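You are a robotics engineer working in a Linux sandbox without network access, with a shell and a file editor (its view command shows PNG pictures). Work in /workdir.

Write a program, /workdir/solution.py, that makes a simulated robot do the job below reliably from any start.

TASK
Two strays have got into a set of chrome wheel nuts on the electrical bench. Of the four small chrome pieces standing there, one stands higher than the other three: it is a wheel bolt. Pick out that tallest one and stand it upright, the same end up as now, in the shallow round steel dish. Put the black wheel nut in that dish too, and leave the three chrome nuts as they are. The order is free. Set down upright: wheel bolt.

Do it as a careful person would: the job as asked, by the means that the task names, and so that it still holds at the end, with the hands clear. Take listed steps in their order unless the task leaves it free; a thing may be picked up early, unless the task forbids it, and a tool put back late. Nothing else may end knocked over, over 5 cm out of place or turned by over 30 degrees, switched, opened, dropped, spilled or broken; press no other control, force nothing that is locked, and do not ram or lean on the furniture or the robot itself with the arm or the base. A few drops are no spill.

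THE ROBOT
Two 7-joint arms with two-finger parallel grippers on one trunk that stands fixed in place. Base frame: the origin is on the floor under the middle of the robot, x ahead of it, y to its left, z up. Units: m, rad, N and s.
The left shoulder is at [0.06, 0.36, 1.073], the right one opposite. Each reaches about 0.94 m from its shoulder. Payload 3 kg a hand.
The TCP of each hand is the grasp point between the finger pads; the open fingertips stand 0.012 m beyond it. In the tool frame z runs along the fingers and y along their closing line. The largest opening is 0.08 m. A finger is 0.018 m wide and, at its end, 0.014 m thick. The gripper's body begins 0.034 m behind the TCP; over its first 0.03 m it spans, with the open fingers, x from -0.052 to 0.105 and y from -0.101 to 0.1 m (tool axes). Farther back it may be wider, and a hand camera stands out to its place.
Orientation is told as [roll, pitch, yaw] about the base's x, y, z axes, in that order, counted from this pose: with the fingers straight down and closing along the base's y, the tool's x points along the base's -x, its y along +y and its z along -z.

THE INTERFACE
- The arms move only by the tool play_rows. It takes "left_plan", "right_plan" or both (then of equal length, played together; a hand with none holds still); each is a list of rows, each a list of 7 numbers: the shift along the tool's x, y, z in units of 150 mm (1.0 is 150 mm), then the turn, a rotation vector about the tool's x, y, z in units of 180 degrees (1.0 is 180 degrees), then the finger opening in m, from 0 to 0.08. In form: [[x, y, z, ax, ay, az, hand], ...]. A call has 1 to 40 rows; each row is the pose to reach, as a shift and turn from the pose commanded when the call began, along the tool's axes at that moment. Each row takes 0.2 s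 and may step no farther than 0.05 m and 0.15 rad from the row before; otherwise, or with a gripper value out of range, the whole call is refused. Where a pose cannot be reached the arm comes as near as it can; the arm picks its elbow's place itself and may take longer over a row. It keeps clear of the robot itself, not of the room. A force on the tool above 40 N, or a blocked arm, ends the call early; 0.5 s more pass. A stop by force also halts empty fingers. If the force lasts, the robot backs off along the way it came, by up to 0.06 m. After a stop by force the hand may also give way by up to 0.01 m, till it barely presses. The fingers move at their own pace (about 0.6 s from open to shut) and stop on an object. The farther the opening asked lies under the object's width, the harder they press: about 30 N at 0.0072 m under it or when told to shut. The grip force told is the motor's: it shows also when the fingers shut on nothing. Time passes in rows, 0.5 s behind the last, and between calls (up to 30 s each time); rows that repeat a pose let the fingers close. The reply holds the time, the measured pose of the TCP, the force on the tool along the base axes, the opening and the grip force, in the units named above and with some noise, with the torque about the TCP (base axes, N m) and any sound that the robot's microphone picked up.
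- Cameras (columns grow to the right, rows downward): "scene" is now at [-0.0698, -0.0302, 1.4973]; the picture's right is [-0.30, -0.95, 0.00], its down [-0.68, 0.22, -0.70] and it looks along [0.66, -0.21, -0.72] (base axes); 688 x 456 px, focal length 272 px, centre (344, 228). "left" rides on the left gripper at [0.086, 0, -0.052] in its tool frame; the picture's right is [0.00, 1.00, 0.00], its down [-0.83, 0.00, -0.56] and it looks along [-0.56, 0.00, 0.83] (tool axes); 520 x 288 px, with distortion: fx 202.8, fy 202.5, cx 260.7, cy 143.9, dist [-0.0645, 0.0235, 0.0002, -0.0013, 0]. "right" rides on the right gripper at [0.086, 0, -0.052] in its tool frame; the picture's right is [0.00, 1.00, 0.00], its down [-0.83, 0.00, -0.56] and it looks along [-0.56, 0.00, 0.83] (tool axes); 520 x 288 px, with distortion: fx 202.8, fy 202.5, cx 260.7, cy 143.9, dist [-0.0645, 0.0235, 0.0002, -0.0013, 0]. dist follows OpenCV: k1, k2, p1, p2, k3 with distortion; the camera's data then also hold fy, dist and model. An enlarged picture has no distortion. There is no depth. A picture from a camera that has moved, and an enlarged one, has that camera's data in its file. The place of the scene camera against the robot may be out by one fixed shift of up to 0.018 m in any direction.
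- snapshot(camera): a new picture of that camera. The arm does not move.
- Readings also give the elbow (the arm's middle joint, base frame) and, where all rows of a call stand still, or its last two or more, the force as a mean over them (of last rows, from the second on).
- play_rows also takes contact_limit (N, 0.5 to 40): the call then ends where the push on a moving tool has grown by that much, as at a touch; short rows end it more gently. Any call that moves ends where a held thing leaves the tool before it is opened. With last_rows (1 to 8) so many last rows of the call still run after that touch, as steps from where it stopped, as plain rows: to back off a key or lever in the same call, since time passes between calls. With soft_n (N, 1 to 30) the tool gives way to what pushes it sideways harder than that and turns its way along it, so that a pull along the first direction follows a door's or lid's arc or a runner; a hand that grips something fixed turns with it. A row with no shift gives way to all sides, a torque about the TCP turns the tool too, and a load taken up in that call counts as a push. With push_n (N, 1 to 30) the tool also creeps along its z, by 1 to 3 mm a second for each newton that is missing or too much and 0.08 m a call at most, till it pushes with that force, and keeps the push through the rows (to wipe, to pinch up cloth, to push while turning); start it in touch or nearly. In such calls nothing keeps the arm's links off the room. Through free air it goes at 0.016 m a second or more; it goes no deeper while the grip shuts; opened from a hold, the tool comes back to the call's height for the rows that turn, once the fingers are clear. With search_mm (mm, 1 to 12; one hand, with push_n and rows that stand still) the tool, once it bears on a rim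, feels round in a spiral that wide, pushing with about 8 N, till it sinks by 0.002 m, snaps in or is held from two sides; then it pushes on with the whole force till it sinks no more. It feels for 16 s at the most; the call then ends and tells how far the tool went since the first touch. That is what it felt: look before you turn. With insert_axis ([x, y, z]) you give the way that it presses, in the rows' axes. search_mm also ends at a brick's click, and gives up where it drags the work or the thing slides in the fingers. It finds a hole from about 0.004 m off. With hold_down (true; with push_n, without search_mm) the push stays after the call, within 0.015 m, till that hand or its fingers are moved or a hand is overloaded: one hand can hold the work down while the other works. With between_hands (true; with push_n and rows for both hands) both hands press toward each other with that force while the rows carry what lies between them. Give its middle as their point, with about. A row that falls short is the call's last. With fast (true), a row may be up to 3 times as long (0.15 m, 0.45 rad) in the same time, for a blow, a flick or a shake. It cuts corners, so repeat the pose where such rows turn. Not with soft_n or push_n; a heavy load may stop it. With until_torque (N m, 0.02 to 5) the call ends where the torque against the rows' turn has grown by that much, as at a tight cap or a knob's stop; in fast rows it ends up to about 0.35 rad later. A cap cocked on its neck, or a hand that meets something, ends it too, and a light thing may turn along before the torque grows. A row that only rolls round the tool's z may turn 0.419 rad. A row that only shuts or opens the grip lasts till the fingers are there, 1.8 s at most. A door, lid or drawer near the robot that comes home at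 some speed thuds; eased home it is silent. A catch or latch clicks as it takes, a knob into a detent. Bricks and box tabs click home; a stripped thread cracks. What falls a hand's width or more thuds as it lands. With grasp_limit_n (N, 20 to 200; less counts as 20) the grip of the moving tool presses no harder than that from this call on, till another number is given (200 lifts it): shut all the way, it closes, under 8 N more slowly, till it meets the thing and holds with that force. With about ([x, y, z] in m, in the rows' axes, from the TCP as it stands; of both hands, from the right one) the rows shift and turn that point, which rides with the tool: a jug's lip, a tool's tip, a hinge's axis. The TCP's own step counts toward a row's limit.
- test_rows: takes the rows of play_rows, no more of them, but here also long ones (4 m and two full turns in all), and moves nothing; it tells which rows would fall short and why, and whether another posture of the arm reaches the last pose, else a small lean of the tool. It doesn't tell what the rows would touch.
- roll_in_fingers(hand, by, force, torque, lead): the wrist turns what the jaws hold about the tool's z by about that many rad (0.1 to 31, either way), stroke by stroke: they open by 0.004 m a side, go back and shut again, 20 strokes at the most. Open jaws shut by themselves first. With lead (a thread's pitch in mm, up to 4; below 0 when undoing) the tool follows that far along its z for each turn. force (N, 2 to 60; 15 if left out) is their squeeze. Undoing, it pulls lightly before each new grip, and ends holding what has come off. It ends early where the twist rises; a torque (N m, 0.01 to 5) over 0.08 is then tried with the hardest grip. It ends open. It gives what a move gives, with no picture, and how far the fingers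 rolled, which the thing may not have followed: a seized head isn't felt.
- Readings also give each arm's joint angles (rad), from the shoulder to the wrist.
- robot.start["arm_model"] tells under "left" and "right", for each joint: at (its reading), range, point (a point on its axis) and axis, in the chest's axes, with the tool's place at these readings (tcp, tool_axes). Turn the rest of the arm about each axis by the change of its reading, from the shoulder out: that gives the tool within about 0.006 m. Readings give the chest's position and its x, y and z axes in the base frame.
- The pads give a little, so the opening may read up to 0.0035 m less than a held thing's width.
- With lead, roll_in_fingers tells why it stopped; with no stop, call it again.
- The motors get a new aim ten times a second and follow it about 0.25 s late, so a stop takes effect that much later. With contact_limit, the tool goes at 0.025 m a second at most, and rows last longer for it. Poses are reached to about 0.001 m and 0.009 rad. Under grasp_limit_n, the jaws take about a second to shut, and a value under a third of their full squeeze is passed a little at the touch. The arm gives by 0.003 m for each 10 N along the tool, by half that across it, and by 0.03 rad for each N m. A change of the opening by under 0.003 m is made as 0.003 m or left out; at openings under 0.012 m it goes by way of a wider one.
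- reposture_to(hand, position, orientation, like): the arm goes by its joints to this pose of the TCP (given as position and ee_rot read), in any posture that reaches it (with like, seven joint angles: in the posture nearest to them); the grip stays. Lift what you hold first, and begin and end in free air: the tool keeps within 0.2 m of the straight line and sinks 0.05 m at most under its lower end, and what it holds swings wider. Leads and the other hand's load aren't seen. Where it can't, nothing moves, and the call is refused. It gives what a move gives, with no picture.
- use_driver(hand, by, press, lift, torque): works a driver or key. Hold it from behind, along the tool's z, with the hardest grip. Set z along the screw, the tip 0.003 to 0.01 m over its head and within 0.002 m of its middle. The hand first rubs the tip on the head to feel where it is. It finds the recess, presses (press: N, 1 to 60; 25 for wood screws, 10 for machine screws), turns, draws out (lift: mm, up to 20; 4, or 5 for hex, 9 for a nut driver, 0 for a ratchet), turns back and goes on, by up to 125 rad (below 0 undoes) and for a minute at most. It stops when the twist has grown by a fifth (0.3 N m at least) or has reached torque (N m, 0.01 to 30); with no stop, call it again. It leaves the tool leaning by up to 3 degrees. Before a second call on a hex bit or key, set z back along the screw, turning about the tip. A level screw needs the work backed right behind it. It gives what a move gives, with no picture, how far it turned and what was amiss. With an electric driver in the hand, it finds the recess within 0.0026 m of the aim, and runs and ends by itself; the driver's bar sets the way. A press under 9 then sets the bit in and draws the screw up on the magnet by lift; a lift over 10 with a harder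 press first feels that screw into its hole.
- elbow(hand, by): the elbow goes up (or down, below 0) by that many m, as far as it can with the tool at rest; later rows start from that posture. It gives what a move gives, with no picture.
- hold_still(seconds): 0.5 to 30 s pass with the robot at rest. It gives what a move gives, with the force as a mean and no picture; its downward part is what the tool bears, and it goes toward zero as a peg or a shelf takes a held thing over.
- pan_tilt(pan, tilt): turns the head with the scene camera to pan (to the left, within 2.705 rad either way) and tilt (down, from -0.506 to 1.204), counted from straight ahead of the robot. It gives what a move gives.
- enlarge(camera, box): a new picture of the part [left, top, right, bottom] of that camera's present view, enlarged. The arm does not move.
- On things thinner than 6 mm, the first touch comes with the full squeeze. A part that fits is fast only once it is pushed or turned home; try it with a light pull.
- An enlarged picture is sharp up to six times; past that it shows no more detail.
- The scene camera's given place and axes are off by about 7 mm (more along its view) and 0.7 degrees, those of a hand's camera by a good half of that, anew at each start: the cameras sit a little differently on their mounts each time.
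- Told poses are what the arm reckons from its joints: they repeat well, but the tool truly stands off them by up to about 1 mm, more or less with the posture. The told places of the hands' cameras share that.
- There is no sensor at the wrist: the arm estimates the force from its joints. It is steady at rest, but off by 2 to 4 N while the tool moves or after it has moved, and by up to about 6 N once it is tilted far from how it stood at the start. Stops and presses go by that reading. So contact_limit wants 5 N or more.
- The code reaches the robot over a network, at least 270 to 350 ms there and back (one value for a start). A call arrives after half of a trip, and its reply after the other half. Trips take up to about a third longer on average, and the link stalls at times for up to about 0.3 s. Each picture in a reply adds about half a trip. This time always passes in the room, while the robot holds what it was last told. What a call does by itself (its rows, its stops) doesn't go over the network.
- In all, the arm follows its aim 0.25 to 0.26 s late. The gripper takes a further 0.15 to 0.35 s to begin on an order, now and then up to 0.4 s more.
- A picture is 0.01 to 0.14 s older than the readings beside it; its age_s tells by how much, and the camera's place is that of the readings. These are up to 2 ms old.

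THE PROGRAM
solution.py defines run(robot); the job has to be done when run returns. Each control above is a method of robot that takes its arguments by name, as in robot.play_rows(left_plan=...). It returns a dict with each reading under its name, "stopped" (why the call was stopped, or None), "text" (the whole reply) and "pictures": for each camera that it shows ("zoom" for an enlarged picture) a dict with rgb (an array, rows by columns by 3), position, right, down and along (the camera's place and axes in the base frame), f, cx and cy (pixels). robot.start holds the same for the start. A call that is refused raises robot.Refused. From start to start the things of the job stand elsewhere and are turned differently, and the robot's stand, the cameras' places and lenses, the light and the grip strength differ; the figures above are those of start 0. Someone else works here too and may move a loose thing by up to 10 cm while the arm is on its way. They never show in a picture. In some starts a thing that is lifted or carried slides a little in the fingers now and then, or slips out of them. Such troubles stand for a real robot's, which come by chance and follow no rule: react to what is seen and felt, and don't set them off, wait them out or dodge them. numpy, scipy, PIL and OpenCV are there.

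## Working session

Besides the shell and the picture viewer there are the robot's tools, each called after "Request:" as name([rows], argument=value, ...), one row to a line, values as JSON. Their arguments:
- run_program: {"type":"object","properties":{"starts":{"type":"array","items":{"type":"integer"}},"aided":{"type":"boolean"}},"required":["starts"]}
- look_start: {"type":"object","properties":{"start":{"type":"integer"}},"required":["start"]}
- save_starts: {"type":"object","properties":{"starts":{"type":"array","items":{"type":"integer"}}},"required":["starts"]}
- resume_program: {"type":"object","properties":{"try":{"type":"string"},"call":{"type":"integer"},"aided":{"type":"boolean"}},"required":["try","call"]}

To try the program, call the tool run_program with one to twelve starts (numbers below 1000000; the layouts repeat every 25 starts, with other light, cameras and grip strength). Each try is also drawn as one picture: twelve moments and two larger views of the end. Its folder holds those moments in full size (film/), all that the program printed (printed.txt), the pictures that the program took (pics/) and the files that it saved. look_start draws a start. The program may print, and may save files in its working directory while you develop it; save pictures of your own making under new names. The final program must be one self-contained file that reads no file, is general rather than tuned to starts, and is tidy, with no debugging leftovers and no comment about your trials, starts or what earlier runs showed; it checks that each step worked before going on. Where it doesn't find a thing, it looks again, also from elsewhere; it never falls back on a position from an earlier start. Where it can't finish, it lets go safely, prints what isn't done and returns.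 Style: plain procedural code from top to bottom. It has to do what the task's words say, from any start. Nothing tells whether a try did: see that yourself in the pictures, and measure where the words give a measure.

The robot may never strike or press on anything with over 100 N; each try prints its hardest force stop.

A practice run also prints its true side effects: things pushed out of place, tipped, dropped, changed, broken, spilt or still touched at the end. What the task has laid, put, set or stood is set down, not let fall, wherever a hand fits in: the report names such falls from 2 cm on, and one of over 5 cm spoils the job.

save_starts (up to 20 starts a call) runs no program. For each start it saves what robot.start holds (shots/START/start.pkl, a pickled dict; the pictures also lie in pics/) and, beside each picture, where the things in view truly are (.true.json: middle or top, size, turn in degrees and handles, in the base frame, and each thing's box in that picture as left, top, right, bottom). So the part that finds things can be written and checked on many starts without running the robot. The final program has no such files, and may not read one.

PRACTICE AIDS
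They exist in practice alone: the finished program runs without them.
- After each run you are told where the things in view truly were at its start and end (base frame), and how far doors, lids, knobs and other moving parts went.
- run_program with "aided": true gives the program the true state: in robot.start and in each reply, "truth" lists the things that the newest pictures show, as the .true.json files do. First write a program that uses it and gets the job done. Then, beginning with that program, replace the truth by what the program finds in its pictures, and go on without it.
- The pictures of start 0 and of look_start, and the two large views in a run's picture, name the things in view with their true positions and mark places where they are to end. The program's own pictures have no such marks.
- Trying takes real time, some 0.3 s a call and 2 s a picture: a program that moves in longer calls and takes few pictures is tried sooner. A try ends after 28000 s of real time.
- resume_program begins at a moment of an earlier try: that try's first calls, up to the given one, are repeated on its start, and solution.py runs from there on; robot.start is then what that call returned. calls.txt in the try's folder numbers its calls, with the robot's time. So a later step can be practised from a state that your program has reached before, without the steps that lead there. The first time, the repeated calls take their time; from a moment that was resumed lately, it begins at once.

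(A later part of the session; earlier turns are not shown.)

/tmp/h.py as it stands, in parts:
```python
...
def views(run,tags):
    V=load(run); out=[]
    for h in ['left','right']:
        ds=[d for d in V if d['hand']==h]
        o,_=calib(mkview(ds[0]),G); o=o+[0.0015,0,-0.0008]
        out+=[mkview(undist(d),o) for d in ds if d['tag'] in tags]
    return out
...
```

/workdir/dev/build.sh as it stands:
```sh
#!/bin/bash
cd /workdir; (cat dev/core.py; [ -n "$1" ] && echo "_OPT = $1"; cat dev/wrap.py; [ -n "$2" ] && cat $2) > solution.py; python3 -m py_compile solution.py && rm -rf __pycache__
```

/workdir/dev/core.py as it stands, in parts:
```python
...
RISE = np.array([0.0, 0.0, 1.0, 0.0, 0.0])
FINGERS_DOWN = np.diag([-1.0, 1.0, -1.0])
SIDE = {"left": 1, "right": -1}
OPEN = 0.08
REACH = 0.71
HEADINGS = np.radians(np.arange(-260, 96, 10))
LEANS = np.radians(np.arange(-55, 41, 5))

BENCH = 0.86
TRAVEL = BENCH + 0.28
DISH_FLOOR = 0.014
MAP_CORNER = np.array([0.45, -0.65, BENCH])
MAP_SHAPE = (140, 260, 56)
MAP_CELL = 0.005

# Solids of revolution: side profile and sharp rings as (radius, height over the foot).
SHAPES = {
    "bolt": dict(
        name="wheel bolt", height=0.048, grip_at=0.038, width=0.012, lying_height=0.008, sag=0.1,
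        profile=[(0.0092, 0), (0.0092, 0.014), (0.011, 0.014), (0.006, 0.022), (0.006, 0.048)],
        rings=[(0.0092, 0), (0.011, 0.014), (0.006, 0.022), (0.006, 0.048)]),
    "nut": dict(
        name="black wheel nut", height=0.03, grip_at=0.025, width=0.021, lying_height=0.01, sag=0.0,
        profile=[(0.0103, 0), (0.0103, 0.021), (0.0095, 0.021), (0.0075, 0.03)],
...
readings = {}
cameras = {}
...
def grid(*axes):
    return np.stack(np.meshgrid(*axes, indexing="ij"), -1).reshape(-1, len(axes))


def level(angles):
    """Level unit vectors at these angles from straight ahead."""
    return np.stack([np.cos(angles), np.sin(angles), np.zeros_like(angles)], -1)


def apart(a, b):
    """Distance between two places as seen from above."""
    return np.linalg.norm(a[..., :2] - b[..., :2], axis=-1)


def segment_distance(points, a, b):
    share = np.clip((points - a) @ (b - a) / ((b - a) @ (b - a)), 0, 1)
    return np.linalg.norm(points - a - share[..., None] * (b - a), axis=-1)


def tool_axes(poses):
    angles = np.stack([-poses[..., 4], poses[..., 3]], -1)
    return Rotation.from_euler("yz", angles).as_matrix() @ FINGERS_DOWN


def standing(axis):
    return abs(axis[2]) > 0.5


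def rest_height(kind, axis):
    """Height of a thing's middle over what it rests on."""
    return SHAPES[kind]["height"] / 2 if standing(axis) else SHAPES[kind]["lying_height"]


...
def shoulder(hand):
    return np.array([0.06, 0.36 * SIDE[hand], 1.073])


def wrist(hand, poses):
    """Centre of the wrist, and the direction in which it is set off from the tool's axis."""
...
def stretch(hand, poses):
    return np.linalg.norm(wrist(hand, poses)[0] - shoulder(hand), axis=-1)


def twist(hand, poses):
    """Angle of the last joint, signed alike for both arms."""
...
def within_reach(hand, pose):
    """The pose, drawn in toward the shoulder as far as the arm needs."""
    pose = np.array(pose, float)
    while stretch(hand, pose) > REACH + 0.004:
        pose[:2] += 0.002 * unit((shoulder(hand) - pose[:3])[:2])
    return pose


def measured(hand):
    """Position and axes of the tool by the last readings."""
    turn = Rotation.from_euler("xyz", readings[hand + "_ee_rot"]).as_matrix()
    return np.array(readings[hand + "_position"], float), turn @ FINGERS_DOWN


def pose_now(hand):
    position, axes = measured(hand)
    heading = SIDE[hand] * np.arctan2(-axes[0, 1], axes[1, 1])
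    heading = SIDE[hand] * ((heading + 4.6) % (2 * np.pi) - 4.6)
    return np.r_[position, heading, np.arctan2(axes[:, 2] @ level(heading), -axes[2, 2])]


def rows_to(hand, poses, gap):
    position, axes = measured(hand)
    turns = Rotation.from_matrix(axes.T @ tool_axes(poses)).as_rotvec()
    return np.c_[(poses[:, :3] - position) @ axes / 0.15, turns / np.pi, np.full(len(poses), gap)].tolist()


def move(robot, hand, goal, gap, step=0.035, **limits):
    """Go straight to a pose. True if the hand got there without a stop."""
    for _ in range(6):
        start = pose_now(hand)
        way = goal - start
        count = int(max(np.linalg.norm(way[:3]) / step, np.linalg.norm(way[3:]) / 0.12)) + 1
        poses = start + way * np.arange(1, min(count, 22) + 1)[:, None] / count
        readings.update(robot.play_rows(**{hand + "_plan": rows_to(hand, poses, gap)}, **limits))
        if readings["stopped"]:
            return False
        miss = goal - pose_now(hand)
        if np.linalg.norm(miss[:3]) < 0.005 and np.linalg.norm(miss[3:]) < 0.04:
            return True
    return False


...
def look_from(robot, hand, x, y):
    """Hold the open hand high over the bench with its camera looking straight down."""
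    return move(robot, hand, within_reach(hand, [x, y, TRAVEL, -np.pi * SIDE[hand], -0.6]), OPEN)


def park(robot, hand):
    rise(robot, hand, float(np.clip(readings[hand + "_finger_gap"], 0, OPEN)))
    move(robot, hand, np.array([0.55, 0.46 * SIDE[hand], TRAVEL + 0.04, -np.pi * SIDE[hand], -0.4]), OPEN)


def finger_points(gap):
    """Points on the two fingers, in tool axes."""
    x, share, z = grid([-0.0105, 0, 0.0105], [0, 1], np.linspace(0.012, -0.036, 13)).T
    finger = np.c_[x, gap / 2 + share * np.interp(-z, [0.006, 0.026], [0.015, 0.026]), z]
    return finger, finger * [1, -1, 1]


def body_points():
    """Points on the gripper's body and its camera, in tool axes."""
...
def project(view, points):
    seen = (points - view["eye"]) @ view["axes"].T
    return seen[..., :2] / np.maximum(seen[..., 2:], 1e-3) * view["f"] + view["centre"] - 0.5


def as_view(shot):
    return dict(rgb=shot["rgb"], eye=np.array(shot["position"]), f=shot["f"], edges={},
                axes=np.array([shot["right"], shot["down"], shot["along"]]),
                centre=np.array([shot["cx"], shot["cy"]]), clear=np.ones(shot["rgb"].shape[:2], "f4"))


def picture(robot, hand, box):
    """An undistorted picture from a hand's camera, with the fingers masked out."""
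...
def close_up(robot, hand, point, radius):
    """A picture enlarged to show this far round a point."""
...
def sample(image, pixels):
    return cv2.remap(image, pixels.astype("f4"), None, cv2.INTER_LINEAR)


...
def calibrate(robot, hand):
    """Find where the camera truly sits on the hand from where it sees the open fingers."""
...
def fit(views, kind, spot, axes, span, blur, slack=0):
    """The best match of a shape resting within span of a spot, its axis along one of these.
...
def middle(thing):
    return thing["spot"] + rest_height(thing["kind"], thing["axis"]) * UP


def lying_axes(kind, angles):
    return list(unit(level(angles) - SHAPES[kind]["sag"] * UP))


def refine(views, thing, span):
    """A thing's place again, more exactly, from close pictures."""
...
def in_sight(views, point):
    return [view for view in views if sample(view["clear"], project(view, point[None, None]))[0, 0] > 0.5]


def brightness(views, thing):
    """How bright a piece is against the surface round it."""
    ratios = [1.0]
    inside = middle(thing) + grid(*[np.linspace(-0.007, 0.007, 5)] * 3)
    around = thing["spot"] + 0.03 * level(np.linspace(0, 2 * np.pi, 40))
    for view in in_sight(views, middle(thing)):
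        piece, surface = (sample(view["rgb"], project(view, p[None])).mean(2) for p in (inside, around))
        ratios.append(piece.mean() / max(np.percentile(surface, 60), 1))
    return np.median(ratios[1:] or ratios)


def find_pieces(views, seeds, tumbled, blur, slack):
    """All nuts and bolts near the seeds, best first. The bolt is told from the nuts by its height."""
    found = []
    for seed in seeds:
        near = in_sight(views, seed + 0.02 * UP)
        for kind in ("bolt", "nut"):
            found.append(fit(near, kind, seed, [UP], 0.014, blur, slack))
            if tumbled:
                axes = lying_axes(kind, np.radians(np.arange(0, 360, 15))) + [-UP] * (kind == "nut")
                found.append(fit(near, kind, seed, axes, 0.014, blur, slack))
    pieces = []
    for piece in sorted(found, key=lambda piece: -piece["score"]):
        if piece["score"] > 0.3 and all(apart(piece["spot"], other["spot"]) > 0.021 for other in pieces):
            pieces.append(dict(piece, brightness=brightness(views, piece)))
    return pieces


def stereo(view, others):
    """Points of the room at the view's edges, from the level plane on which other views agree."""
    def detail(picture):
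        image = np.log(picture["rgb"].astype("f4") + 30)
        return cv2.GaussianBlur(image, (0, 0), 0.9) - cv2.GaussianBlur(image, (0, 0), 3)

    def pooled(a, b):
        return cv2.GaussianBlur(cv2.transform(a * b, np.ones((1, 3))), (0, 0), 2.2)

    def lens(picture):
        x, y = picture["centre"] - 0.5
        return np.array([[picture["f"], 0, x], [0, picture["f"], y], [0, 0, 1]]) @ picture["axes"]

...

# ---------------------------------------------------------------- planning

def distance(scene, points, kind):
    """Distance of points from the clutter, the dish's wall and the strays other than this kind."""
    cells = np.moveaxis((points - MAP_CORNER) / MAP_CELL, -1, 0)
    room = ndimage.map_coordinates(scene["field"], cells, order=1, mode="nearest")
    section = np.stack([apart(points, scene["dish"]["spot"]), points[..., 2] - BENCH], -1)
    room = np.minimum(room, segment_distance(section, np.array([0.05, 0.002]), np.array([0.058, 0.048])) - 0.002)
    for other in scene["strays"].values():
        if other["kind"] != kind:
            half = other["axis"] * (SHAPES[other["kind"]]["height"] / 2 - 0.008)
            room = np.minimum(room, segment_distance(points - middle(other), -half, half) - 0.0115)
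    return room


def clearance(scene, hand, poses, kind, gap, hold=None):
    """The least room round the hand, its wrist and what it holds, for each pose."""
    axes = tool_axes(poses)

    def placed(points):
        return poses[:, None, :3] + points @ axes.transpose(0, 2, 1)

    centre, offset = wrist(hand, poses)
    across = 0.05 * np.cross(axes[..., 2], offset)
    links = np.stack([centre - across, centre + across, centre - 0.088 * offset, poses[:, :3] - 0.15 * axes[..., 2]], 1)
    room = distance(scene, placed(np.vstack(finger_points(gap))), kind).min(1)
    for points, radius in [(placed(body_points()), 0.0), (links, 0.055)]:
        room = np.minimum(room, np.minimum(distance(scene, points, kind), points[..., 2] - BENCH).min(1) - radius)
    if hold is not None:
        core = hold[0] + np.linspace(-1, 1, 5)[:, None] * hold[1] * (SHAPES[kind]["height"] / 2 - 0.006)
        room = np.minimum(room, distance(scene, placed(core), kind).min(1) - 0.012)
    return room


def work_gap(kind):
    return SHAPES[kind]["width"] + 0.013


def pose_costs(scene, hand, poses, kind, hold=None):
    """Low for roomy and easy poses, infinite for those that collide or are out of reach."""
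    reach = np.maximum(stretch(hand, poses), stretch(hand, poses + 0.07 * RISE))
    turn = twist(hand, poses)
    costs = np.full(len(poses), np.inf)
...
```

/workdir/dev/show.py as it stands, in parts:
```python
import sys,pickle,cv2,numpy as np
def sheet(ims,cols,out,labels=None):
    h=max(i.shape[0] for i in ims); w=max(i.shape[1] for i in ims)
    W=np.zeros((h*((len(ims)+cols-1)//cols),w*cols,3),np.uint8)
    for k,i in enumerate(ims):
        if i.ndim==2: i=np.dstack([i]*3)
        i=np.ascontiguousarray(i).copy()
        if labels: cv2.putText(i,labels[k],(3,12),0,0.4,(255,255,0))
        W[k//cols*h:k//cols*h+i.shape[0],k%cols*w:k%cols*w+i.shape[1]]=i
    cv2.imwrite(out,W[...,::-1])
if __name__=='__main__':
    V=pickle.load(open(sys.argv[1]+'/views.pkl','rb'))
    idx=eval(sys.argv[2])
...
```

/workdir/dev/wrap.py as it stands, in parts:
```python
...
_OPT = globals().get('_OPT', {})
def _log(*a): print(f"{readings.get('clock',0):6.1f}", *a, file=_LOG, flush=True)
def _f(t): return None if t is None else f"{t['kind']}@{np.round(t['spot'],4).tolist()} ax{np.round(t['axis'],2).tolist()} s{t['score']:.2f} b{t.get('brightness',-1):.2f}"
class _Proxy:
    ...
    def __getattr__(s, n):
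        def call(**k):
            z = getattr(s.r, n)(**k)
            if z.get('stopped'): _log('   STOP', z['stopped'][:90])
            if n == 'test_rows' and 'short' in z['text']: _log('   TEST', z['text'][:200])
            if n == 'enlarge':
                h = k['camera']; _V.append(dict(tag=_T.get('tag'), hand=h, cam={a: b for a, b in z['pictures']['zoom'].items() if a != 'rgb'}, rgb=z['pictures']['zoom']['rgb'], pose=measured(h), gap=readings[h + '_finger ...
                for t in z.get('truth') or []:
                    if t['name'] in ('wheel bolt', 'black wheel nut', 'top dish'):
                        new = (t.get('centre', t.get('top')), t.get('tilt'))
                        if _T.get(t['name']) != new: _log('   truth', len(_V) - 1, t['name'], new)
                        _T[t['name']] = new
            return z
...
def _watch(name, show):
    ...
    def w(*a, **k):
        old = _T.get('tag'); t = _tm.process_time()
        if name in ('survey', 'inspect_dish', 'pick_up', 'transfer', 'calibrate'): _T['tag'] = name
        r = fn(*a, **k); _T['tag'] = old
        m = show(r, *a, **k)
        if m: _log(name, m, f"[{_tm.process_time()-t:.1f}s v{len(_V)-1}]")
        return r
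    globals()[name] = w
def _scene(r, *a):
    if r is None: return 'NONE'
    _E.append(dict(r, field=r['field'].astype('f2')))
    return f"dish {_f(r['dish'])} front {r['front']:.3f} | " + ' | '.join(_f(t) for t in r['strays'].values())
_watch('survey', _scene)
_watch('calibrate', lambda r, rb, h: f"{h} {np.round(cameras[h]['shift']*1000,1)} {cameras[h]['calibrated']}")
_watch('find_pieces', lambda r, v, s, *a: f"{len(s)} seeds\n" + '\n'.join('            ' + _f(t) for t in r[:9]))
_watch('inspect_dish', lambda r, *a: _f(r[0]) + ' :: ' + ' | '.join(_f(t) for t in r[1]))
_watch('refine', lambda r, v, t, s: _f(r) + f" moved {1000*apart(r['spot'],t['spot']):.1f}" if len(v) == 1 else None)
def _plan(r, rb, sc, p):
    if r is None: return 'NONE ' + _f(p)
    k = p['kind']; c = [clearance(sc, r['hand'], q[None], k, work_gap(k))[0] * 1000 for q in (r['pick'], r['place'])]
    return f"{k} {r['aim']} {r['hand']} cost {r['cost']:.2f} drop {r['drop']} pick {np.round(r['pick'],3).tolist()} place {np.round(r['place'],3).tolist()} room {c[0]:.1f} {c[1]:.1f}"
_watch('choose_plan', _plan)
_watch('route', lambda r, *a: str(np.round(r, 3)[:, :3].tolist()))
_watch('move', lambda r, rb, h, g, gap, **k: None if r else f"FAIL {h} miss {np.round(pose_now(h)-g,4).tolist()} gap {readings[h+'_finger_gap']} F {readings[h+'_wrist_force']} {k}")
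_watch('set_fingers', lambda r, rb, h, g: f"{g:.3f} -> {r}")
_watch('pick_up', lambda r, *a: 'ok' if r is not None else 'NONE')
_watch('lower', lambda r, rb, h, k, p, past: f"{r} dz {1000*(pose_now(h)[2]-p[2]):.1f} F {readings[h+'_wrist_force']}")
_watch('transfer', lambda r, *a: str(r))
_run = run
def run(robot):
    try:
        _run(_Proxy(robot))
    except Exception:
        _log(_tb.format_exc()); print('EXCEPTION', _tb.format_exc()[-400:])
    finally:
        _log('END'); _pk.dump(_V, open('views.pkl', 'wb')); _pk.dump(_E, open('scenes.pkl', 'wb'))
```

View /workdir/runs/008_start6/film/02_96s.png

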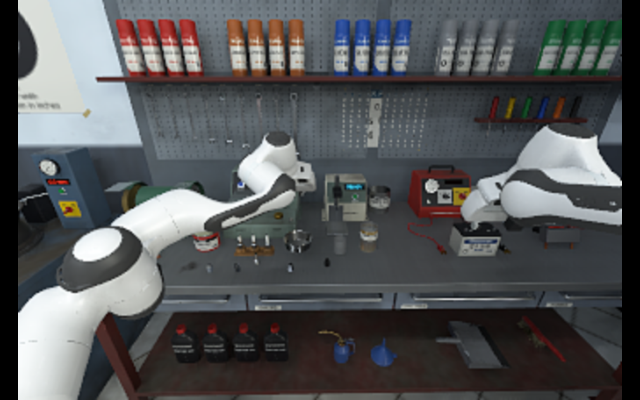

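```bash
cd /workdir && cp dev/core.py solution.py && cat >> solution.py <<'E'


def run(robot):
    readings.update(robot.start)
    h='left'
    def st(tag): print(tag, np.round(pose_now(h),3), readings[h+'_joint angles'], readings[h+'_elbow'], round(float(stretch(h,pose_now(h))),3))
    st('start'); print(readings['right_joint angles'], readings['right_elbow'])
    g=within_reach(h,[0.866,-0.017,TRAVEL,-np.pi,-0.6])
    P=np.linspace(pose_now(h),g,8)[1:]
    print(robot.test_rows(left_plan=rows_to(h,P,OPEN))['text'][:400])
    readings.update(robot.play_rows(left_plan=rows_to(h,P,OPEN))); print(readings['text'][:900]); st('after')
    try:
        readings.update(robot.elbow(hand=h,by=0.3)); st('elbow'); print(readings['text'][:300])
    except robot.Refused as e: print('ref',e)
    print(move(robot,h,g,OPEN)); st('again')
    park(robot,h); st('park')
    try:
        readings.update(robot.elbow(hand=h,by=0.3)); st('elbow')
    except robot.Refused as e: print('ref',e)
    for x,y in [(0.77,0.36),(0.77,0.1),(0.62,0.1),(0.866,0.163),(0.866,-0.017),(0.78,-0.15),(0.62,0.32)]:
        print(look_from(robot,h,x,y),end=' '); st('look')
E
```

```text
(no output)
```

Request:
resume_program(try="008_start6", call=58)

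```text
start 6: the program ran to its end; ended at 124 s after 18 calls; force stops 0; side effects: none; picture: runs/009_start6/film.png
truly, at the start (base frame, m): wheel bolt middle [0.811, 0.227, 0.884], turned -38.0 degrees; top dish top [0.916, 0.073, 0.874], turned 43.0 degrees; black wheel nut middle [0.796, -0.045, 0.875], turned 168.0 degrees; brake fluid sample jar middle [0.91, -0.22, 0.915], turned -90.0 degrees; sample cup middle [0.89, -0.1, 0.89], turned 0.0 degrees; chrome wheel nut middle [0.77, 0.292, 0.875], turned 0.0 degrees; chrome wheel nut middle [0.77, 0.392, 0.875], turned 0.0 degrees; chrome wheel nut middle [0.77, 0.092, 0.875], turned 0.0 degrees
truly, at the end (base frame, m): wheel bolt middle [0.811, 0.227, 0.884], turned -38.0 degrees; top dish top [0.916, 0.073, 0.874], turned 43.0 degrees; black wheel nut middle [0.796, -0.045, 0.875], turned 168.0 degrees; chrome wheel nut middle [0.77, 0.292, 0.875], turned 0.0 degrees; chrome wheel nut middle [0.77, 0.392, 0.875], turned 0.0 degrees; sooty spark plug middle [0.89, 0.305, 0.907], turned 0.0 degrees; sooty spark plug middle [0.89, 0.25, 0.907], turned 0.0 degrees; chrome wheel nut middle [0.77, 0.092, 0.875], turned 0.0 degrees; new spark plug middle [0.89, 0.195, 0.907], turned 0.0 degrees; spark plug stand middle [0.89, 0.25, 0.871], turned -90.0 degrees; degreaser dab can middle [0.94, 0.46, 0.897], turned -90.0 degrees
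truly, parts that move: blast guard turns from 0 (shut) to 100 (open) degrees: -0 at the start, -0 to -0 on the way, -0 at the end; fluid tester probe slides from 0 (shut) to 70 (open) mm: 0 at the start, 0 to 0 on the way, 0 at the end; plug spark key slides from 0 (shut) to 4 (open) mm: -0 at the start, -0 to -0 on the way, -0 at the end; bulbs drawer slides from 0 (shut) to 374 (open) mm: 0 at the start, 0 to 0 on the way, 0 at the end; fluid test key slides from 0 (shut) to 4 (open) mm: -0 at the start, -0 to -0 on the way, -0 at the end
 1.023, -1.689, 1.316, -2.36]
left_elbow: [0.3681, 0.365, 1.1812]
left hand out of reach, approached as far as the arm can: row 3 (row 3: joint 1 at its end (1 is at the shoulder); short by 0.009 m and 0.0 rad)
right_position: [0.5507, -0.4603, 1.1796]
right_ee_rot: [-0.007, 0.398, 3.142]
right_wrist_force: [1.0, 0.6, -0.7]
right_wrist_torque: [0.03, 0.13, -0.03]
right_finger_gap: 0.0799
right_finger_force: 0.0
right_joint angles: [0.628, -0.559, -0.738, 2.316, -0.417, 0.883, -3.04]
right_elbow: [-0.001, -0.4732, 1.3732]
left joints allow a turn about the tool's z of: [1.222, -4.363]
chest position: [-0.0001, 0.0001, 1.0729]
chest axes: [[1.0,
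after [ 0.861  0.101  1.138 -3.14  -0.6  ] [2.855, -1.222, -1.567, 1.023, -1.689, 1.316, -2.36] [0.3681, 0.365, 1.1812] 0.684
elbow [ 0.861  0.101  1.138 -3.14  -0.6  ] [2.855, -1.222, -1.569, 1.025, -1.688, 1.316, -2.36] [0.3681, 0.365, 1.1812] 0.684
clock: 94.2
left_position: [0.8606, 0.1007, 1.1385]
left_ee_rot: [-0.002, 0.6, 3.142]
left_wrist_force: [-0.3, -1.4, 0.3]
left_wrist_torque: [0.37, 0.21, 0.23]
left_finger_gap: 0.0799
left_finger_force: 0.1
left_joint angles: [2.855, -1.222, -1.569, 1.025, -1.688, 1.316, -2.36]
left_elbow: [0.3681, 
False
again [ 0.857  0.095  1.139 -3.14  -0.6  ] [2.861, -1.218, -1.571, 1.031, -1.688, 1.318, -2.347] [0.3679, 0.3631, 1.1821] 0.683
park [ 0.549  0.46   1.176 -3.146 -0.412] [1.438, -1.429, -0.969, 2.241, -1.309, 1.599, -2.517] [0.0867, 0.6719, 1.1641] 0.425
elbow [ 0.55   0.459  1.176 -3.147 -0.403] [0.194, -0.435, -0.375, 2.344, -0.11, 0.81, -3.266] [0.0041, 0.4021, 1.3921] 0.428
True look [ 0.77   0.361  1.141 -3.133 -0.597] [0.305, 0.206, -0.323, 1.854, 0.113, 0.497, -3.208] [0.202, 0.3429, 1.366] 0.554
True look [ 0.769  0.1    1.141 -3.143 -0.606] [0.646, 0.363, -0.312, 1.623, -0.187, 0.613, -2.637] [0.2241, 0.268, 1.3401] 0.603
True look [ 0.62   0.1    1.14  -3.145 -0.602] [0.759, -0.063, -0.295, 2.145, -0.515, 0.559, -2.313] [0.1188, 0.3372, 1.3931] 0.478
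True look [ 0.866  0.164  1.139 -3.141 -0.59 ] [0.436, 0.639, -0.26, 1.199, 0.002, 0.747, -2.869] [0.2981, 0.2721, 1.279] 0.672
True look [ 0.845 -0.007  1.14  -3.138 -0.6  ] [0.592, 0.897, -0.246, 0.744, -0.094, 0.977, -2.618] [0.3182, 0.211, 1.2071] 0.713
True look [ 0.758 -0.135  1.139 -3.145 -0.604] [0.827, 0.888, -0.326, 0.761, -0.131, 1.037, -2.426] [0.2789, 0.1612, 1.211] 0.712
True look [ 0.62   0.32   1.14  -3.142 -0.602] [0.719, -0.298, -0.639, 2.367, -0.476, 0.449, -2.723] [0.07, 0.4171, 1.3941] 0.417
```

```bash
cd /workdir && rm -rf runs/008_start*/pics runs/008_start*/scenes.pkl && cat > dev/off.py <<'E'
import sys,time,pickle,glob; sys.path.insert(0,'dev')
import numpy as np, cv2, core as C
from show import sheet
from scipy import ndimage
from scipy.spatial.transform import Rotation as Rot
class Fake:
    def enlarge(s,**k): return {'pictures':{'zoom':dict(s.d['cam'],rgb=s.d['rgb'])}}
def view(d):
    h=d['hand']; p,R=d['pose']
    C.readings.update({h+'_position':p,h+'_ee_rot':Rot.from_matrix(R@C.FINGERS_DOWN).as_euler('xyz'),h+'_finger_gap':d['gap']})
    C.cameras[h]=dict(shift=d['shift']); f=Fake(); f.d=d
    return C.picture(f,h,[0,0,1,1])
def load(run): return pickle.load(open(f'runs/{run}/views.pkl','rb'))
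def tr(d,name): return [t for t in d['truth'] or [] if t['name']==name]
def hm(H,k=3):
    c=cv2.applyColorMap(np.clip(H/0.2*255,0,255).astype('u1'),cv2.COLORMAP_TURBO)[...,::-1]*(H>0)[...,None]
    return cv2.resize(c[::-1,::-1].astype('u1'),None,fx=k,fy=k,interpolation=cv2.INTER_NEAREST)
def fmt(t): return None if t is None else f"{t['kind']}@{np.round(t['spot'],4).tolist()} ax{np.round(t['axis'],2).tolist()} s{t['score']:.2f} b{t.get('brightness',-1):.2f}"
E
cat > /tmp/s2.py <<'E'
import sys; sys.path.insert(0,'dev')
from off import *
UP=C.UP; BENCH=C.BENCH
def stereo(view, others):
    def detail(picture):
        image = np.log(picture["rgb"].astype("f4").mean(2) + 30)
        return cv2.GaussianBlur(image, (0, 0), 0.9) - cv2.GaussianBlur(image, (0, 0), 3)
    def pooled(a, b):
        return cv2.GaussianBlur(a * b, (0, 0), 2.2)
    def lens(picture):
        x, y = picture["centre"] - 0.5
        return np.array([[picture["f"], 0, x], [0, picture["f"], y], [0, 0, 1]]) @ picture["axes"]
    own, details = detail(view), [detail(other) for other in others]
    energy = pooled(own, own)
    grain = np.percentile(energy, 25)
    nearness = np.arange(0.7, 6.4, 0.035)
    agreement = np.zeros((len(others),len(nearness),) + energy.shape, "f4")
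    for k,near in enumerate(nearness):
        for j,(other, image) in enumerate(zip(others, details)):
            plane = np.eye(3) - near*np.outer(view["eye"] - other["eye"], UP)
            warped = cv2.warpPerspective(image, lens(other) @ plane @ np.linalg.inv(lens(view)),
                                         energy.shape[::-1], flags=cv2.INTER_LINEAR | cv2.WARP_INVERSE_MAP)
            agreement[j,k] = 2 * pooled(own, warped) / (energy + pooled(warped, warped) + grain)
    lo=agreement.min(0); agreement=agreement.mean(0)
    k=agreement.argmax(0)
    best, near = agreement.max(0), nearness[k]
    rival = np.where(np.abs(np.arange(len(nearness))[:, None, None] - k) > 7, agreement, -1).max(0)
    slope = cv2.Sobel(own, -1, 1, 0) ** 2 + cv2.Sobel(own, -1, 0, 1) ** 2
    on_edge = slope > 0.8 * cv2.GaussianBlur(slope, (0, 0), 3)
    sure = ndimage.binary_opening((best > 0.6) & (best > rival + 0.1), np.ones((2, 2)))
    rows, columns = np.nonzero(sure & on_edge & (view["clear"] > 0))
    rays = np.c_[columns, rows, np.ones(len(rows))] @ np.linalg.inv(lens(view)).T
    return np.c_[view["eye"] - rays / (near[rows, columns] * rays[:, 2])[:, None],best[rows,columns],rival[rows,columns],np.take_along_axis(lo,k[None],0)[0][rows,columns],(energy/grain)[rows,columns]]
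out={}
for r in [0,3,1,6]:
    V=[d for d in load(f'008_start{r}') if d['tag']=='survey']
    for s in (0,1):
        vs=[view(d) for d in V[24*s:24*s+24]]; t=time.time()
        out[r,s]=[stereo(vs[i+1],[vs[i],vs[i+2]]) for i in range(0,24,3)]
        print(time.time()-t)
pickle.dump(out,open('/tmp/pts.pkl','wb'))
E
python3 /tmp/s2.py; cat > /tmp/s3.py <<'E'
import sys; sys.path.insert(0,'dev')
from off import *
out=pickle.load(open('/tmp/pts.pkl','rb'))
def height_map(clouds):
    spans = [(start, start + count * C.MAP_CELL) for start, count in zip(C.MAP_CORNER - C.MAP_CELL / 2, C.MAP_SHAPE)]
    counts = np.array([np.histogramdd(p[:,:3], C.MAP_SHAPE, spans)[0] for p in clouds],'f4')
    near=ndimage.uniform_filter(counts, (1,3,3,3)) * 27
    solid = counts.any(0) & ((np.minimum(near,5).sum(0) > 8.5)|(near.sum(0)>35))
    H=(solid * np.arange(C.MAP_SHAPE[2])).max(2) * C.MAP_CELL
    return H*(H>0.014)
ims=[]
for k,cl in out.items():
    cl=[p[p[:,5]>0.5] for p in cl]
    ims.append(hm(height_map(cl)))
    P=np.vstack(cl); b=P[np.abs(P[:,2]-.86)<0.008]
    print(k,np.percentile(b[:,0],[0.5,1,2,5]).round(3),np.median(P[np.abs(P[:,2]-.86)<0.015,2]).round(4))
sheet(ims,2,'view/a.png')
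E
python3 /tmp/s3.py
```

```text
8.102945566177368
7.24121356010437
7.372167587280273
7.088349103927612
7.59391713142395
7.404129981994629
7.519241809844971
7.263092756271362
(0, 0) [0.689 0.69  0.692 0.694] 0.8604
(0, 1) [0.685 0.687 0.689 0.69 ] 0.861
(3, 0) [0.588 0.59  0.591 0.594] 0.8636
(3, 1) [0.589 0.591 0.593 0.596] 0.8643
(1, 0) [0.689 0.691 0.693 0.698] 0.8604
(1, 1) [0.687 0.689 0.69  0.693] 0.8604
(6, 0) [0.69  0.691 0.693 0.694] 0.8607
(6, 1) [0.688 0.689 0.69  0.693] 0.8598
```

View /workdir/view/a.png

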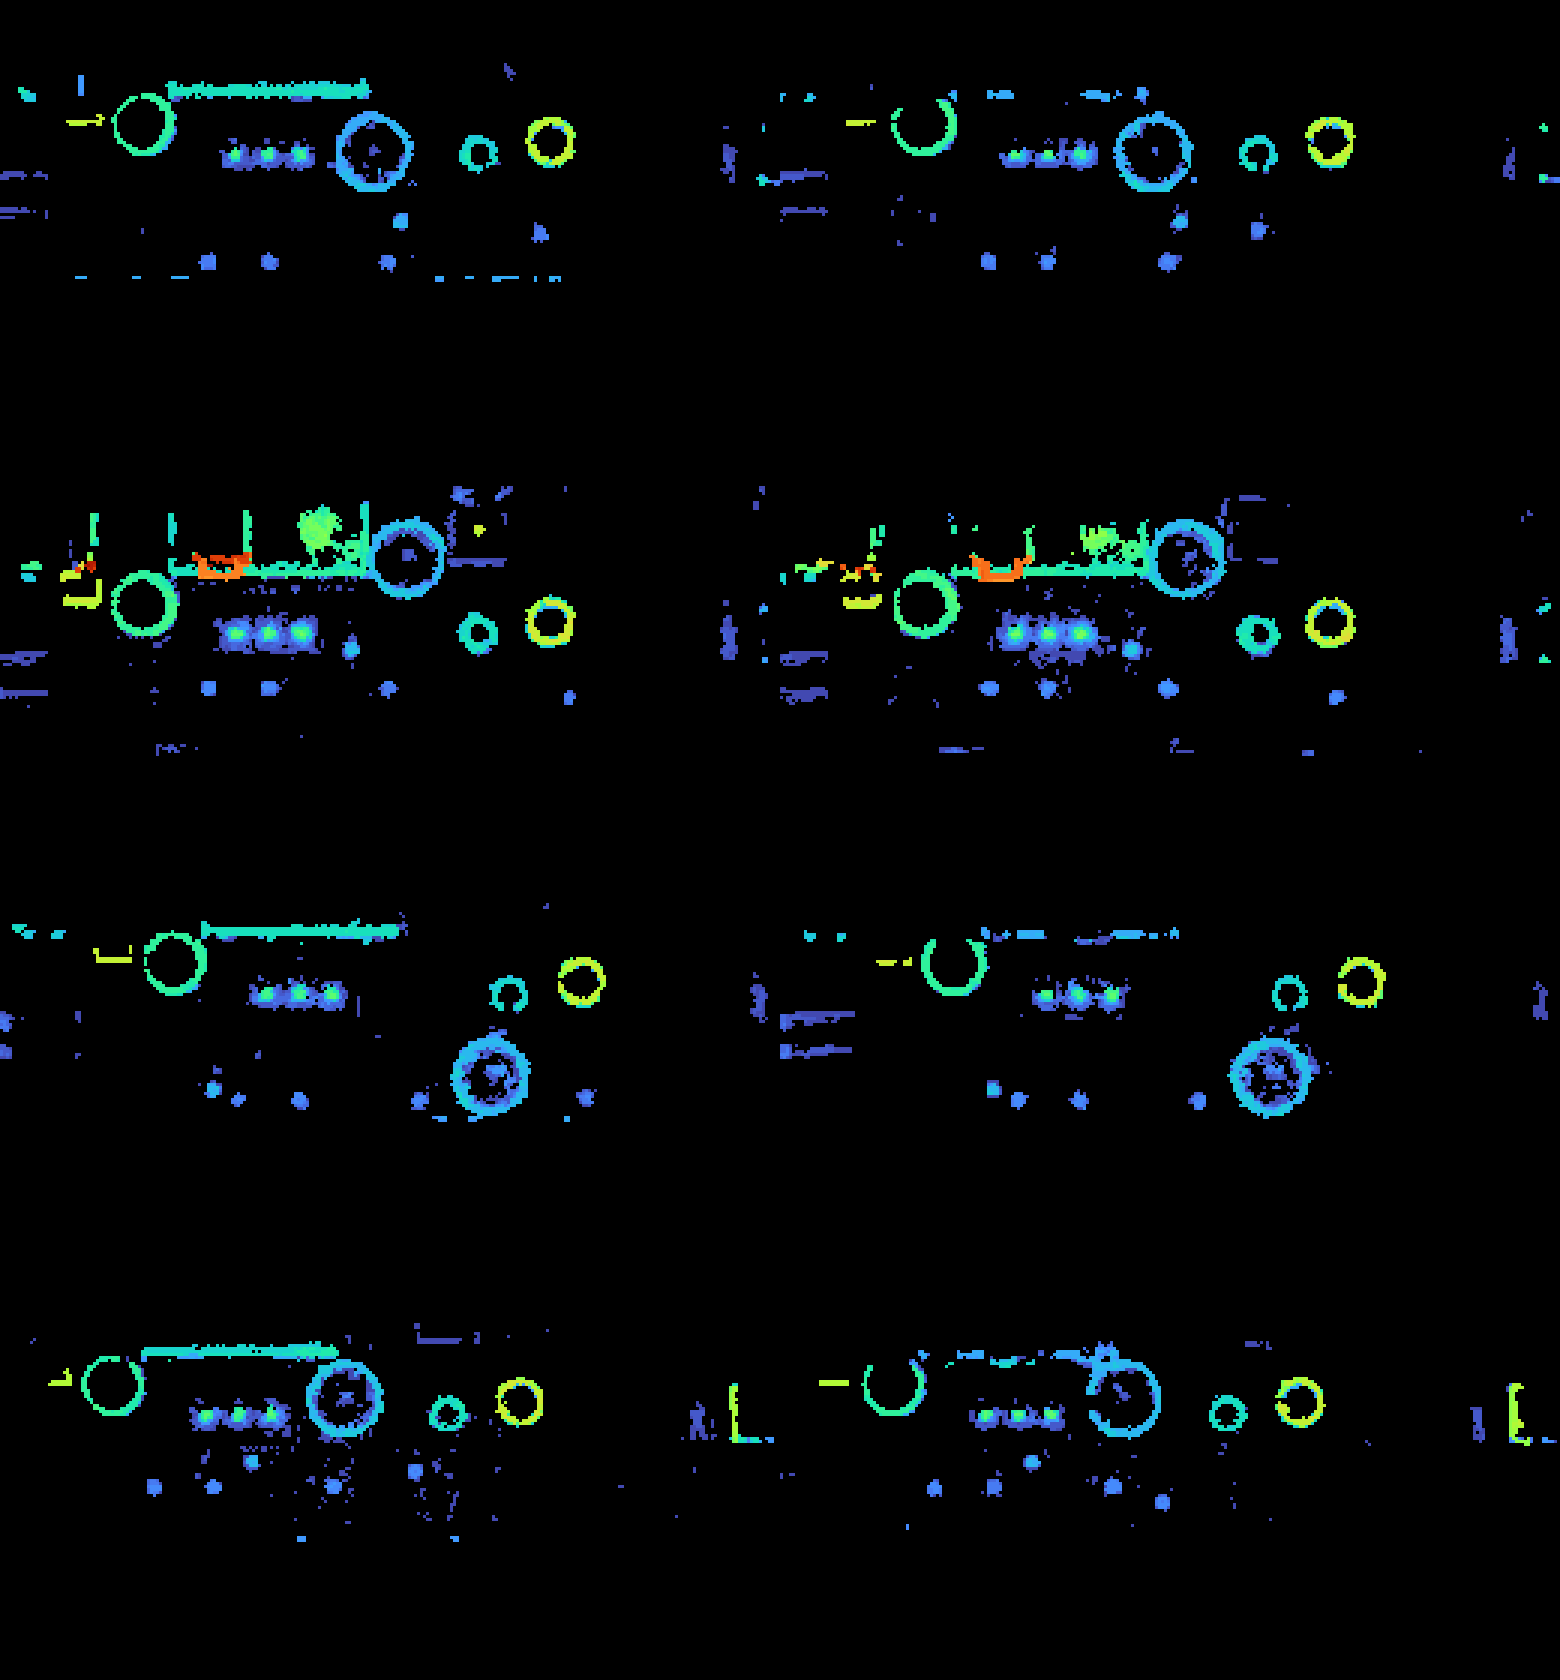

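```bash
cd /workdir && cp dev/core.py dev/core_v1.py && python3 - <<'E'
s=open('dev/core.py').read()
def between(a,b,new):
    global s
    i=s.index(a); j=s.index(b,i) if b else len(s)
    s=s[:i]+new+s[j:]

between('def move(robot','def finger_points','''def line(start, end, step):
    """Poses on the way from one pose to another, at most a step and a small turn apart."""
    way = end - start
    count = int(max(np.linalg.norm(way[:3]) / step, np.linalg.norm(way[3:]) / 0.12)) + 1
    return np.linspace(start, end, count + 1)[1:]


def is_at(hand, pose):
    miss = pose - pose_now(hand)
    return np.linalg.norm(miss[:3]) < 0.006 and np.linalg.norm(miss[3:]) < 0.04


def follow(robot, hand, poses, gap, **limits):
    """Go through these poses. True if the hand got to the last one without a stop."""
    while len(poses):
        count = min(40, np.sum(np.cumsum(np.linalg.norm(np.diff(poses[:, 3:], axis=0), axis=1)) < 2.7) + 1)
        try:
            readings.update(robot.play_rows(**{hand + "_plan": rows_to(hand, poses[:count], gap)}, **limits))
        except robot.Refused:
            return False
        if readings["stopped"] or not is_at(hand, poses[count - 1]):
            return False
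        poses = poses[count:]
    return True


def move(robot, hand, pose, gap, step=0.035, **limits):
    return follow(robot, hand, line(pose_now(hand), pose, step), gap, **limits)


def opening(hand):
    return float(np.clip(readings[hand + "_finger_gap"], 0, OPEN))


def set_fingers(robot, hand, gap):
    """Open or shut the fingers and tell the opening that they came to."""
    readings.update(robot.play_rows(**{hand + "_plan": [[0, 0, 0, 0, 0, 0, gap]] * 2}))
    return opening(hand)


def high(hand, x, y, heading=None, lean=-0.6):
    """A pose at the height of travel; unless told otherwise, with the camera looking straight down."""
    return within_reach(hand, [x, y, TRAVEL, -np.pi * SIDE[hand] if heading is None else heading, lean])


def travel(robot, hand, pose):
    """Lift the empty hand straight out of the clutter and swing it to a high pose, elbow up."""
    start, gap = pose_now(hand), opening(hand)
    if start[2] < TRAVEL - 0.1:
        move(robot, hand, within_reach(hand, start + 0.07 * RISE), gap, step=0.015)
    if start[2] < TRAVEL - 0.02:
        move(robot, hand, high(hand, *start[:2], *start[3:]), gap)
    outward = pose[:3] - shoulder(hand)
    bend = np.interp(stretch(hand, pose), [0.42, 0.6, 0.72], [2.4, 1.6, 0.7])
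    joints = [-SIDE[hand] * np.arctan2(outward[1], outward[0]), 1.5 - 0.75 * bend, 0, bend, 0, 0.8, twist(hand, pose)]
    orientation = Rotation.from_matrix(tool_axes(pose) @ FINGERS_DOWN).as_euler("xyz")
    try:
        readings.update(robot.reposture_to(hand=hand, position=pose[:3].tolist(), orientation=orientation.tolist(),
                                           like=[float(angle) for angle in joints]))
    except robot.Refused:
        pass
    return move(robot, hand, pose, OPEN)


def park(robot, hand):
    rest = high(hand, 0.6, 0.52 * SIDE[hand], lean=-0.4) + 0.04 * RISE
    if not is_at(hand, rest):
        travel(robot, hand, rest)


def bring(robot, hand, pose):
    """Bring one hand over the bench, with the other out of its way."""
    park(robot, "left" if hand == "right" else "right")
    return travel(robot, hand, pose)


''')

between('def brightness(views','def stereo(view','''def brightness(views, thing):
    """How bright a piece is against the surface round it."""
    inside = middle(thing) + grid(*[np.linspace(-0.007, 0.007, 5)] * 3)
    around = thing["spot"] + 0.03 * level(np.linspace(0, 2 * np.pi, 40))
    ratios = []
    for view in in_sight(views, middle(thing)):
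        piece, surface = (sample(view["rgb"], project(view, points[None])).mean(2) for points in (inside, around))
        ratios.append(piece.mean() / max(np.percentile(surface, 60), 1))
    return np.median(ratios or [1.0])


def attitudes(kind, tumbled):
    """The directions that a piece's axis may have: upright, or any in which it can come to rest."""
    if not tumbled:
        return [UP]
    return [UP] + lying_axes(kind, np.radians(np.arange(0, 360, 15))) + ([-UP] if kind == "nut" else [])


def candidates(views, kind, seeds, tumbled, blur, slack=0):
    """Likely places of a stray near the seeds, best first. The nut must be black, the bolt must not."""
    found = []
    for seed in seeds:
        piece = fit(in_sight(views, seed + 0.02 * UP), kind, seed, attitudes(kind, tumbled), 0.014, blur, slack)
        if piece["score"] > 0.25 and (brightness(views, piece) < BLACK) == (kind == "nut"):
            found.append(piece)
    found.sort(key=lambda piece: -piece["score"])
    return [piece for rank, piece in enumerate(found)
            if all(apart(piece["spot"], better["spot"]) > 0.015 for better in found[:rank])]


def identify(views, kind, seeds, tumbled):
    """The stray of this kind near the seeds, from close pictures; None if it is not there.

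    A chrome piece is the bolt only if the bolt's tall outline fits it better than a nut's low one.
    """
    for piece in candidates(views, kind, seeds, tumbled, 0.0012)[:3]:
        piece = refine(views, piece, 0.004)
        as_nut = refine(views, dict(piece, kind="nut", axis=UP), 0.014)["score"] if kind == "bolt" else 0
        if piece["score"] > max(0.5, as_nut):
            return piece
    return None


def look_round(robot, point, radius):
    """Three enlarged pictures of a place, from its left, its right and the front."""
    hand = "left" if point[1] > 0 else "right"
    views = []
    for dx, dy in [(-0.05, 0.12), (-0.16, 0.0), (-0.05, -0.12)]:
        pose = high(hand, point[0] + dx, point[1] + SIDE[hand] * dy)
        if views:
            move(robot, hand, pose, OPEN)
        else:
            bring(robot, hand, pose)
        views.append(close_up(robot, hand, point + 0.02 * UP, radius))
    return views


def confirm(robot, guesses, tumbled):
    """Look closely at the likeliest places in turn, till the stray is at one."""
    for guess in guesses[:4]:
        piece = identify(look_round(robot, guess["spot"], 0.055), guess["kind"], [guess["spot"]], tumbled)
        if piece:
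            return piece
    return None


def search_near(robot, scene, kind, point):
    """Find a stray on the bench round the place where it was last."""
    point = np.r_[point[:2], BENCH]
    views = look_round(robot, point, 0.14)
    seeds = point + grid(*[np.arange(-5, 6) * 0.026] * 2, [0])
    seeds = seeds[(apart(seeds, point) < 0.14) & (apart(seeds, scene["dish"]["spot"]) > 0.05) & (seeds[:, 0] > scene["front"])]
    return confirm(robot, candidates(views, kind, seeds, True, 0.0012), True)


def inspect_dish(robot, dish):
    """Look into the dish. Returns where it is now, or None, and the strays in it."""
    views = look_round(robot, dish["spot"], 0.085)
    dish = refine(views, dish, 0.03)
    if dish["score"] < 0.4:
        return None, {}
    seeds = dish["spot"] + grid([-0.026, 0, 0.026], [-0.026, 0, 0.026], [DISH_FLOOR])
    found = [identify(views, kind, seeds, True) for kind in STRAYS]
    return dish, {piece["kind"]: piece for piece in found if piece and apart(piece["spot"], dish["spot"]) < 0.045}


''')

between('def stereo(view','# ---------------------------------------------------------------- planning','''def stereo(view, others):
    """Points of the room at the view's edges, each on the level plane where the other views agree with it."""
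    def detail(shot):
        image = np.log(shot["rgb"].astype("f4").mean(2) + 30)
        return cv2.GaussianBlur(image, (0, 0), 0.9) - cv2.GaussianBlur(image, (0, 0), 3)

    def pooled(image):
        return cv2.GaussianBlur(image, (0, 0), 2.2)

    def lens(shot):
        x, y = shot["centre"] - 0.5
        return np.array([[shot["f"], 0, x], [0, shot["f"], y], [0, 0, 1]]) @ shot["axes"]

    own, to_ray = detail(view), np.linalg.inv(lens(view))
    energy = pooled(own * own)
    energy += np.percentile(energy, 25)
    nearness = np.arange(0.7, 6.4, 0.035)
    agreement = np.zeros((len(others), len(nearness)) + own.shape, "f4")
    for layers, other in zip(agreement, others):
        image = detail(other)
        for layer, near in zip(layers, nearness):
            plane = lens(other) @ (np.eye(3) - near * np.outer(view["eye"] - other["eye"], UP)) @ to_ray
            warped = cv2.warpPerspective(image, plane, own.shape[::-1], flags=cv2.INTER_LINEAR | cv2.WARP_INVERSE_MAP)
            layer[:] = 2 * pooled(own * warped) / (energy + pooled(warped * warped))
    mean = agreement.mean(0)
    best, choice = mean.max(0), mean.argmax(0)
    rival = np.where(np.abs(np.arange(len(nearness))[:, None, None] - choice) > 7, mean, -1).max(0)
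    weakest = np.take_along_axis(agreement.min(0), choice[None], 0)[0]
    slope = cv2.Sobel(own, -1, 1, 0) ** 2 + cv2.Sobel(own, -1, 0, 1) ** 2
    sure = ndimage.binary_opening((best > 0.6) & (best > rival + 0.1), np.ones((2, 2))) & (weakest > 0.5)
    rows, columns = np.nonzero(sure & (slope > 0.8 * cv2.GaussianBlur(slope, (0, 0), 3)) & (view["clear"] > 0))
    rays = np.c_[columns, rows, np.ones(len(rows))] @ to_ray.T
    return view["eye"] - rays / (nearness[choice[rows, columns]] * rays[:, 2])[:, None]


def height_map(clouds):
    """Height over the bench of each map cell, from the points that several clouds or many neighbours bear out."""
    spans = [(start, start + count * MAP_CELL) for start, count in zip(MAP_CORNER - MAP_CELL / 2, MAP_SHAPE)]
    counts = np.array([np.histogramdd(cloud, MAP_SHAPE, spans)[0] for cloud in clouds], "f4")
    near = 27 * ndimage.uniform_filter(counts, (1, 3, 3, 3))
    solid = counts.any(0) & ((np.minimum(near, 5).sum(0) > 8.5) | (near.sum(0) > 35))
    heights = (solid * np.arange(MAP_SHAPE[2])).max(2) * MAP_CELL
    broad = ndimage.uniform_filter((heights > 0.014).astype(float), 5) > 0.35
    return heights * (heights > np.where(broad, 0.014, 0.024))


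def survey(robot, count):
    """Look over the whole bench, each time from somewhat other places. None if there is no dish."""
    views, clouds = [], []
    aside = 0.02 * level(2.4 * count)[:2] * (count > 0)
    for hand, side in SIDE.items():
        for x, y in np.array([(0.8, 0.32), (0.8, 0.1), (0.63, 0.1), (0.63, 0.32)]) + aside:
            bring(robot, hand, high(hand, x, side * (y + 0.04)))
            if not cameras[hand]["calibrated"]:
                calibrate(robot, hand)
            group = [picture(robot, hand, SURVEY_BOX)]
            for pose in high(hand, x, side * y), high(hand, x - 0.04, side * y):
                move(robot, hand, pose, OPEN)
                group.append(picture(robot, hand, SURVEY_BOX))
            views.append(group.pop(1))
            clouds.append(stereo(views[-1], group))
    points = np.vstack(clouds)
    on_bench = points[np.abs(points[:, 2] - BENCH) < 0.008]
    if len(on_bench) < 100:
        return None
    front = np.percentile(on_bench[:, 0], 1)
    spots = (MAP_CORNER + MAP_CELL * grid(*map(range, MAP_SHAPE[:2]), [0])).reshape(MAP_SHAPE[:2] + (3,))
    heights = height_map(clouds) * (spots[..., 0] > front + 0.005)

    rim = ndimage.maximum_filter(np.abs(heights - SHAPES["dish"]["height"]) < 0.011, 27)
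    seeds = spots[::12, ::12][rim[::12, ::12]]
    dishes = [fit(in_sight(views, seed), "dish", seed, [UP], 0.032, 0.0025, 1) for seed in seeds]
    if not dishes:
        return None
    dish, strays = inspect_dish(robot, max(dishes, key=lambda dish: dish["score"]))
    if dish is None:
        return None
    heights[apart(spots, dish["spot"]) < np.where(heights < 0.063, 0.072, 0.058)] = 0

    tops = ndimage.maximum_filter(heights, 5)
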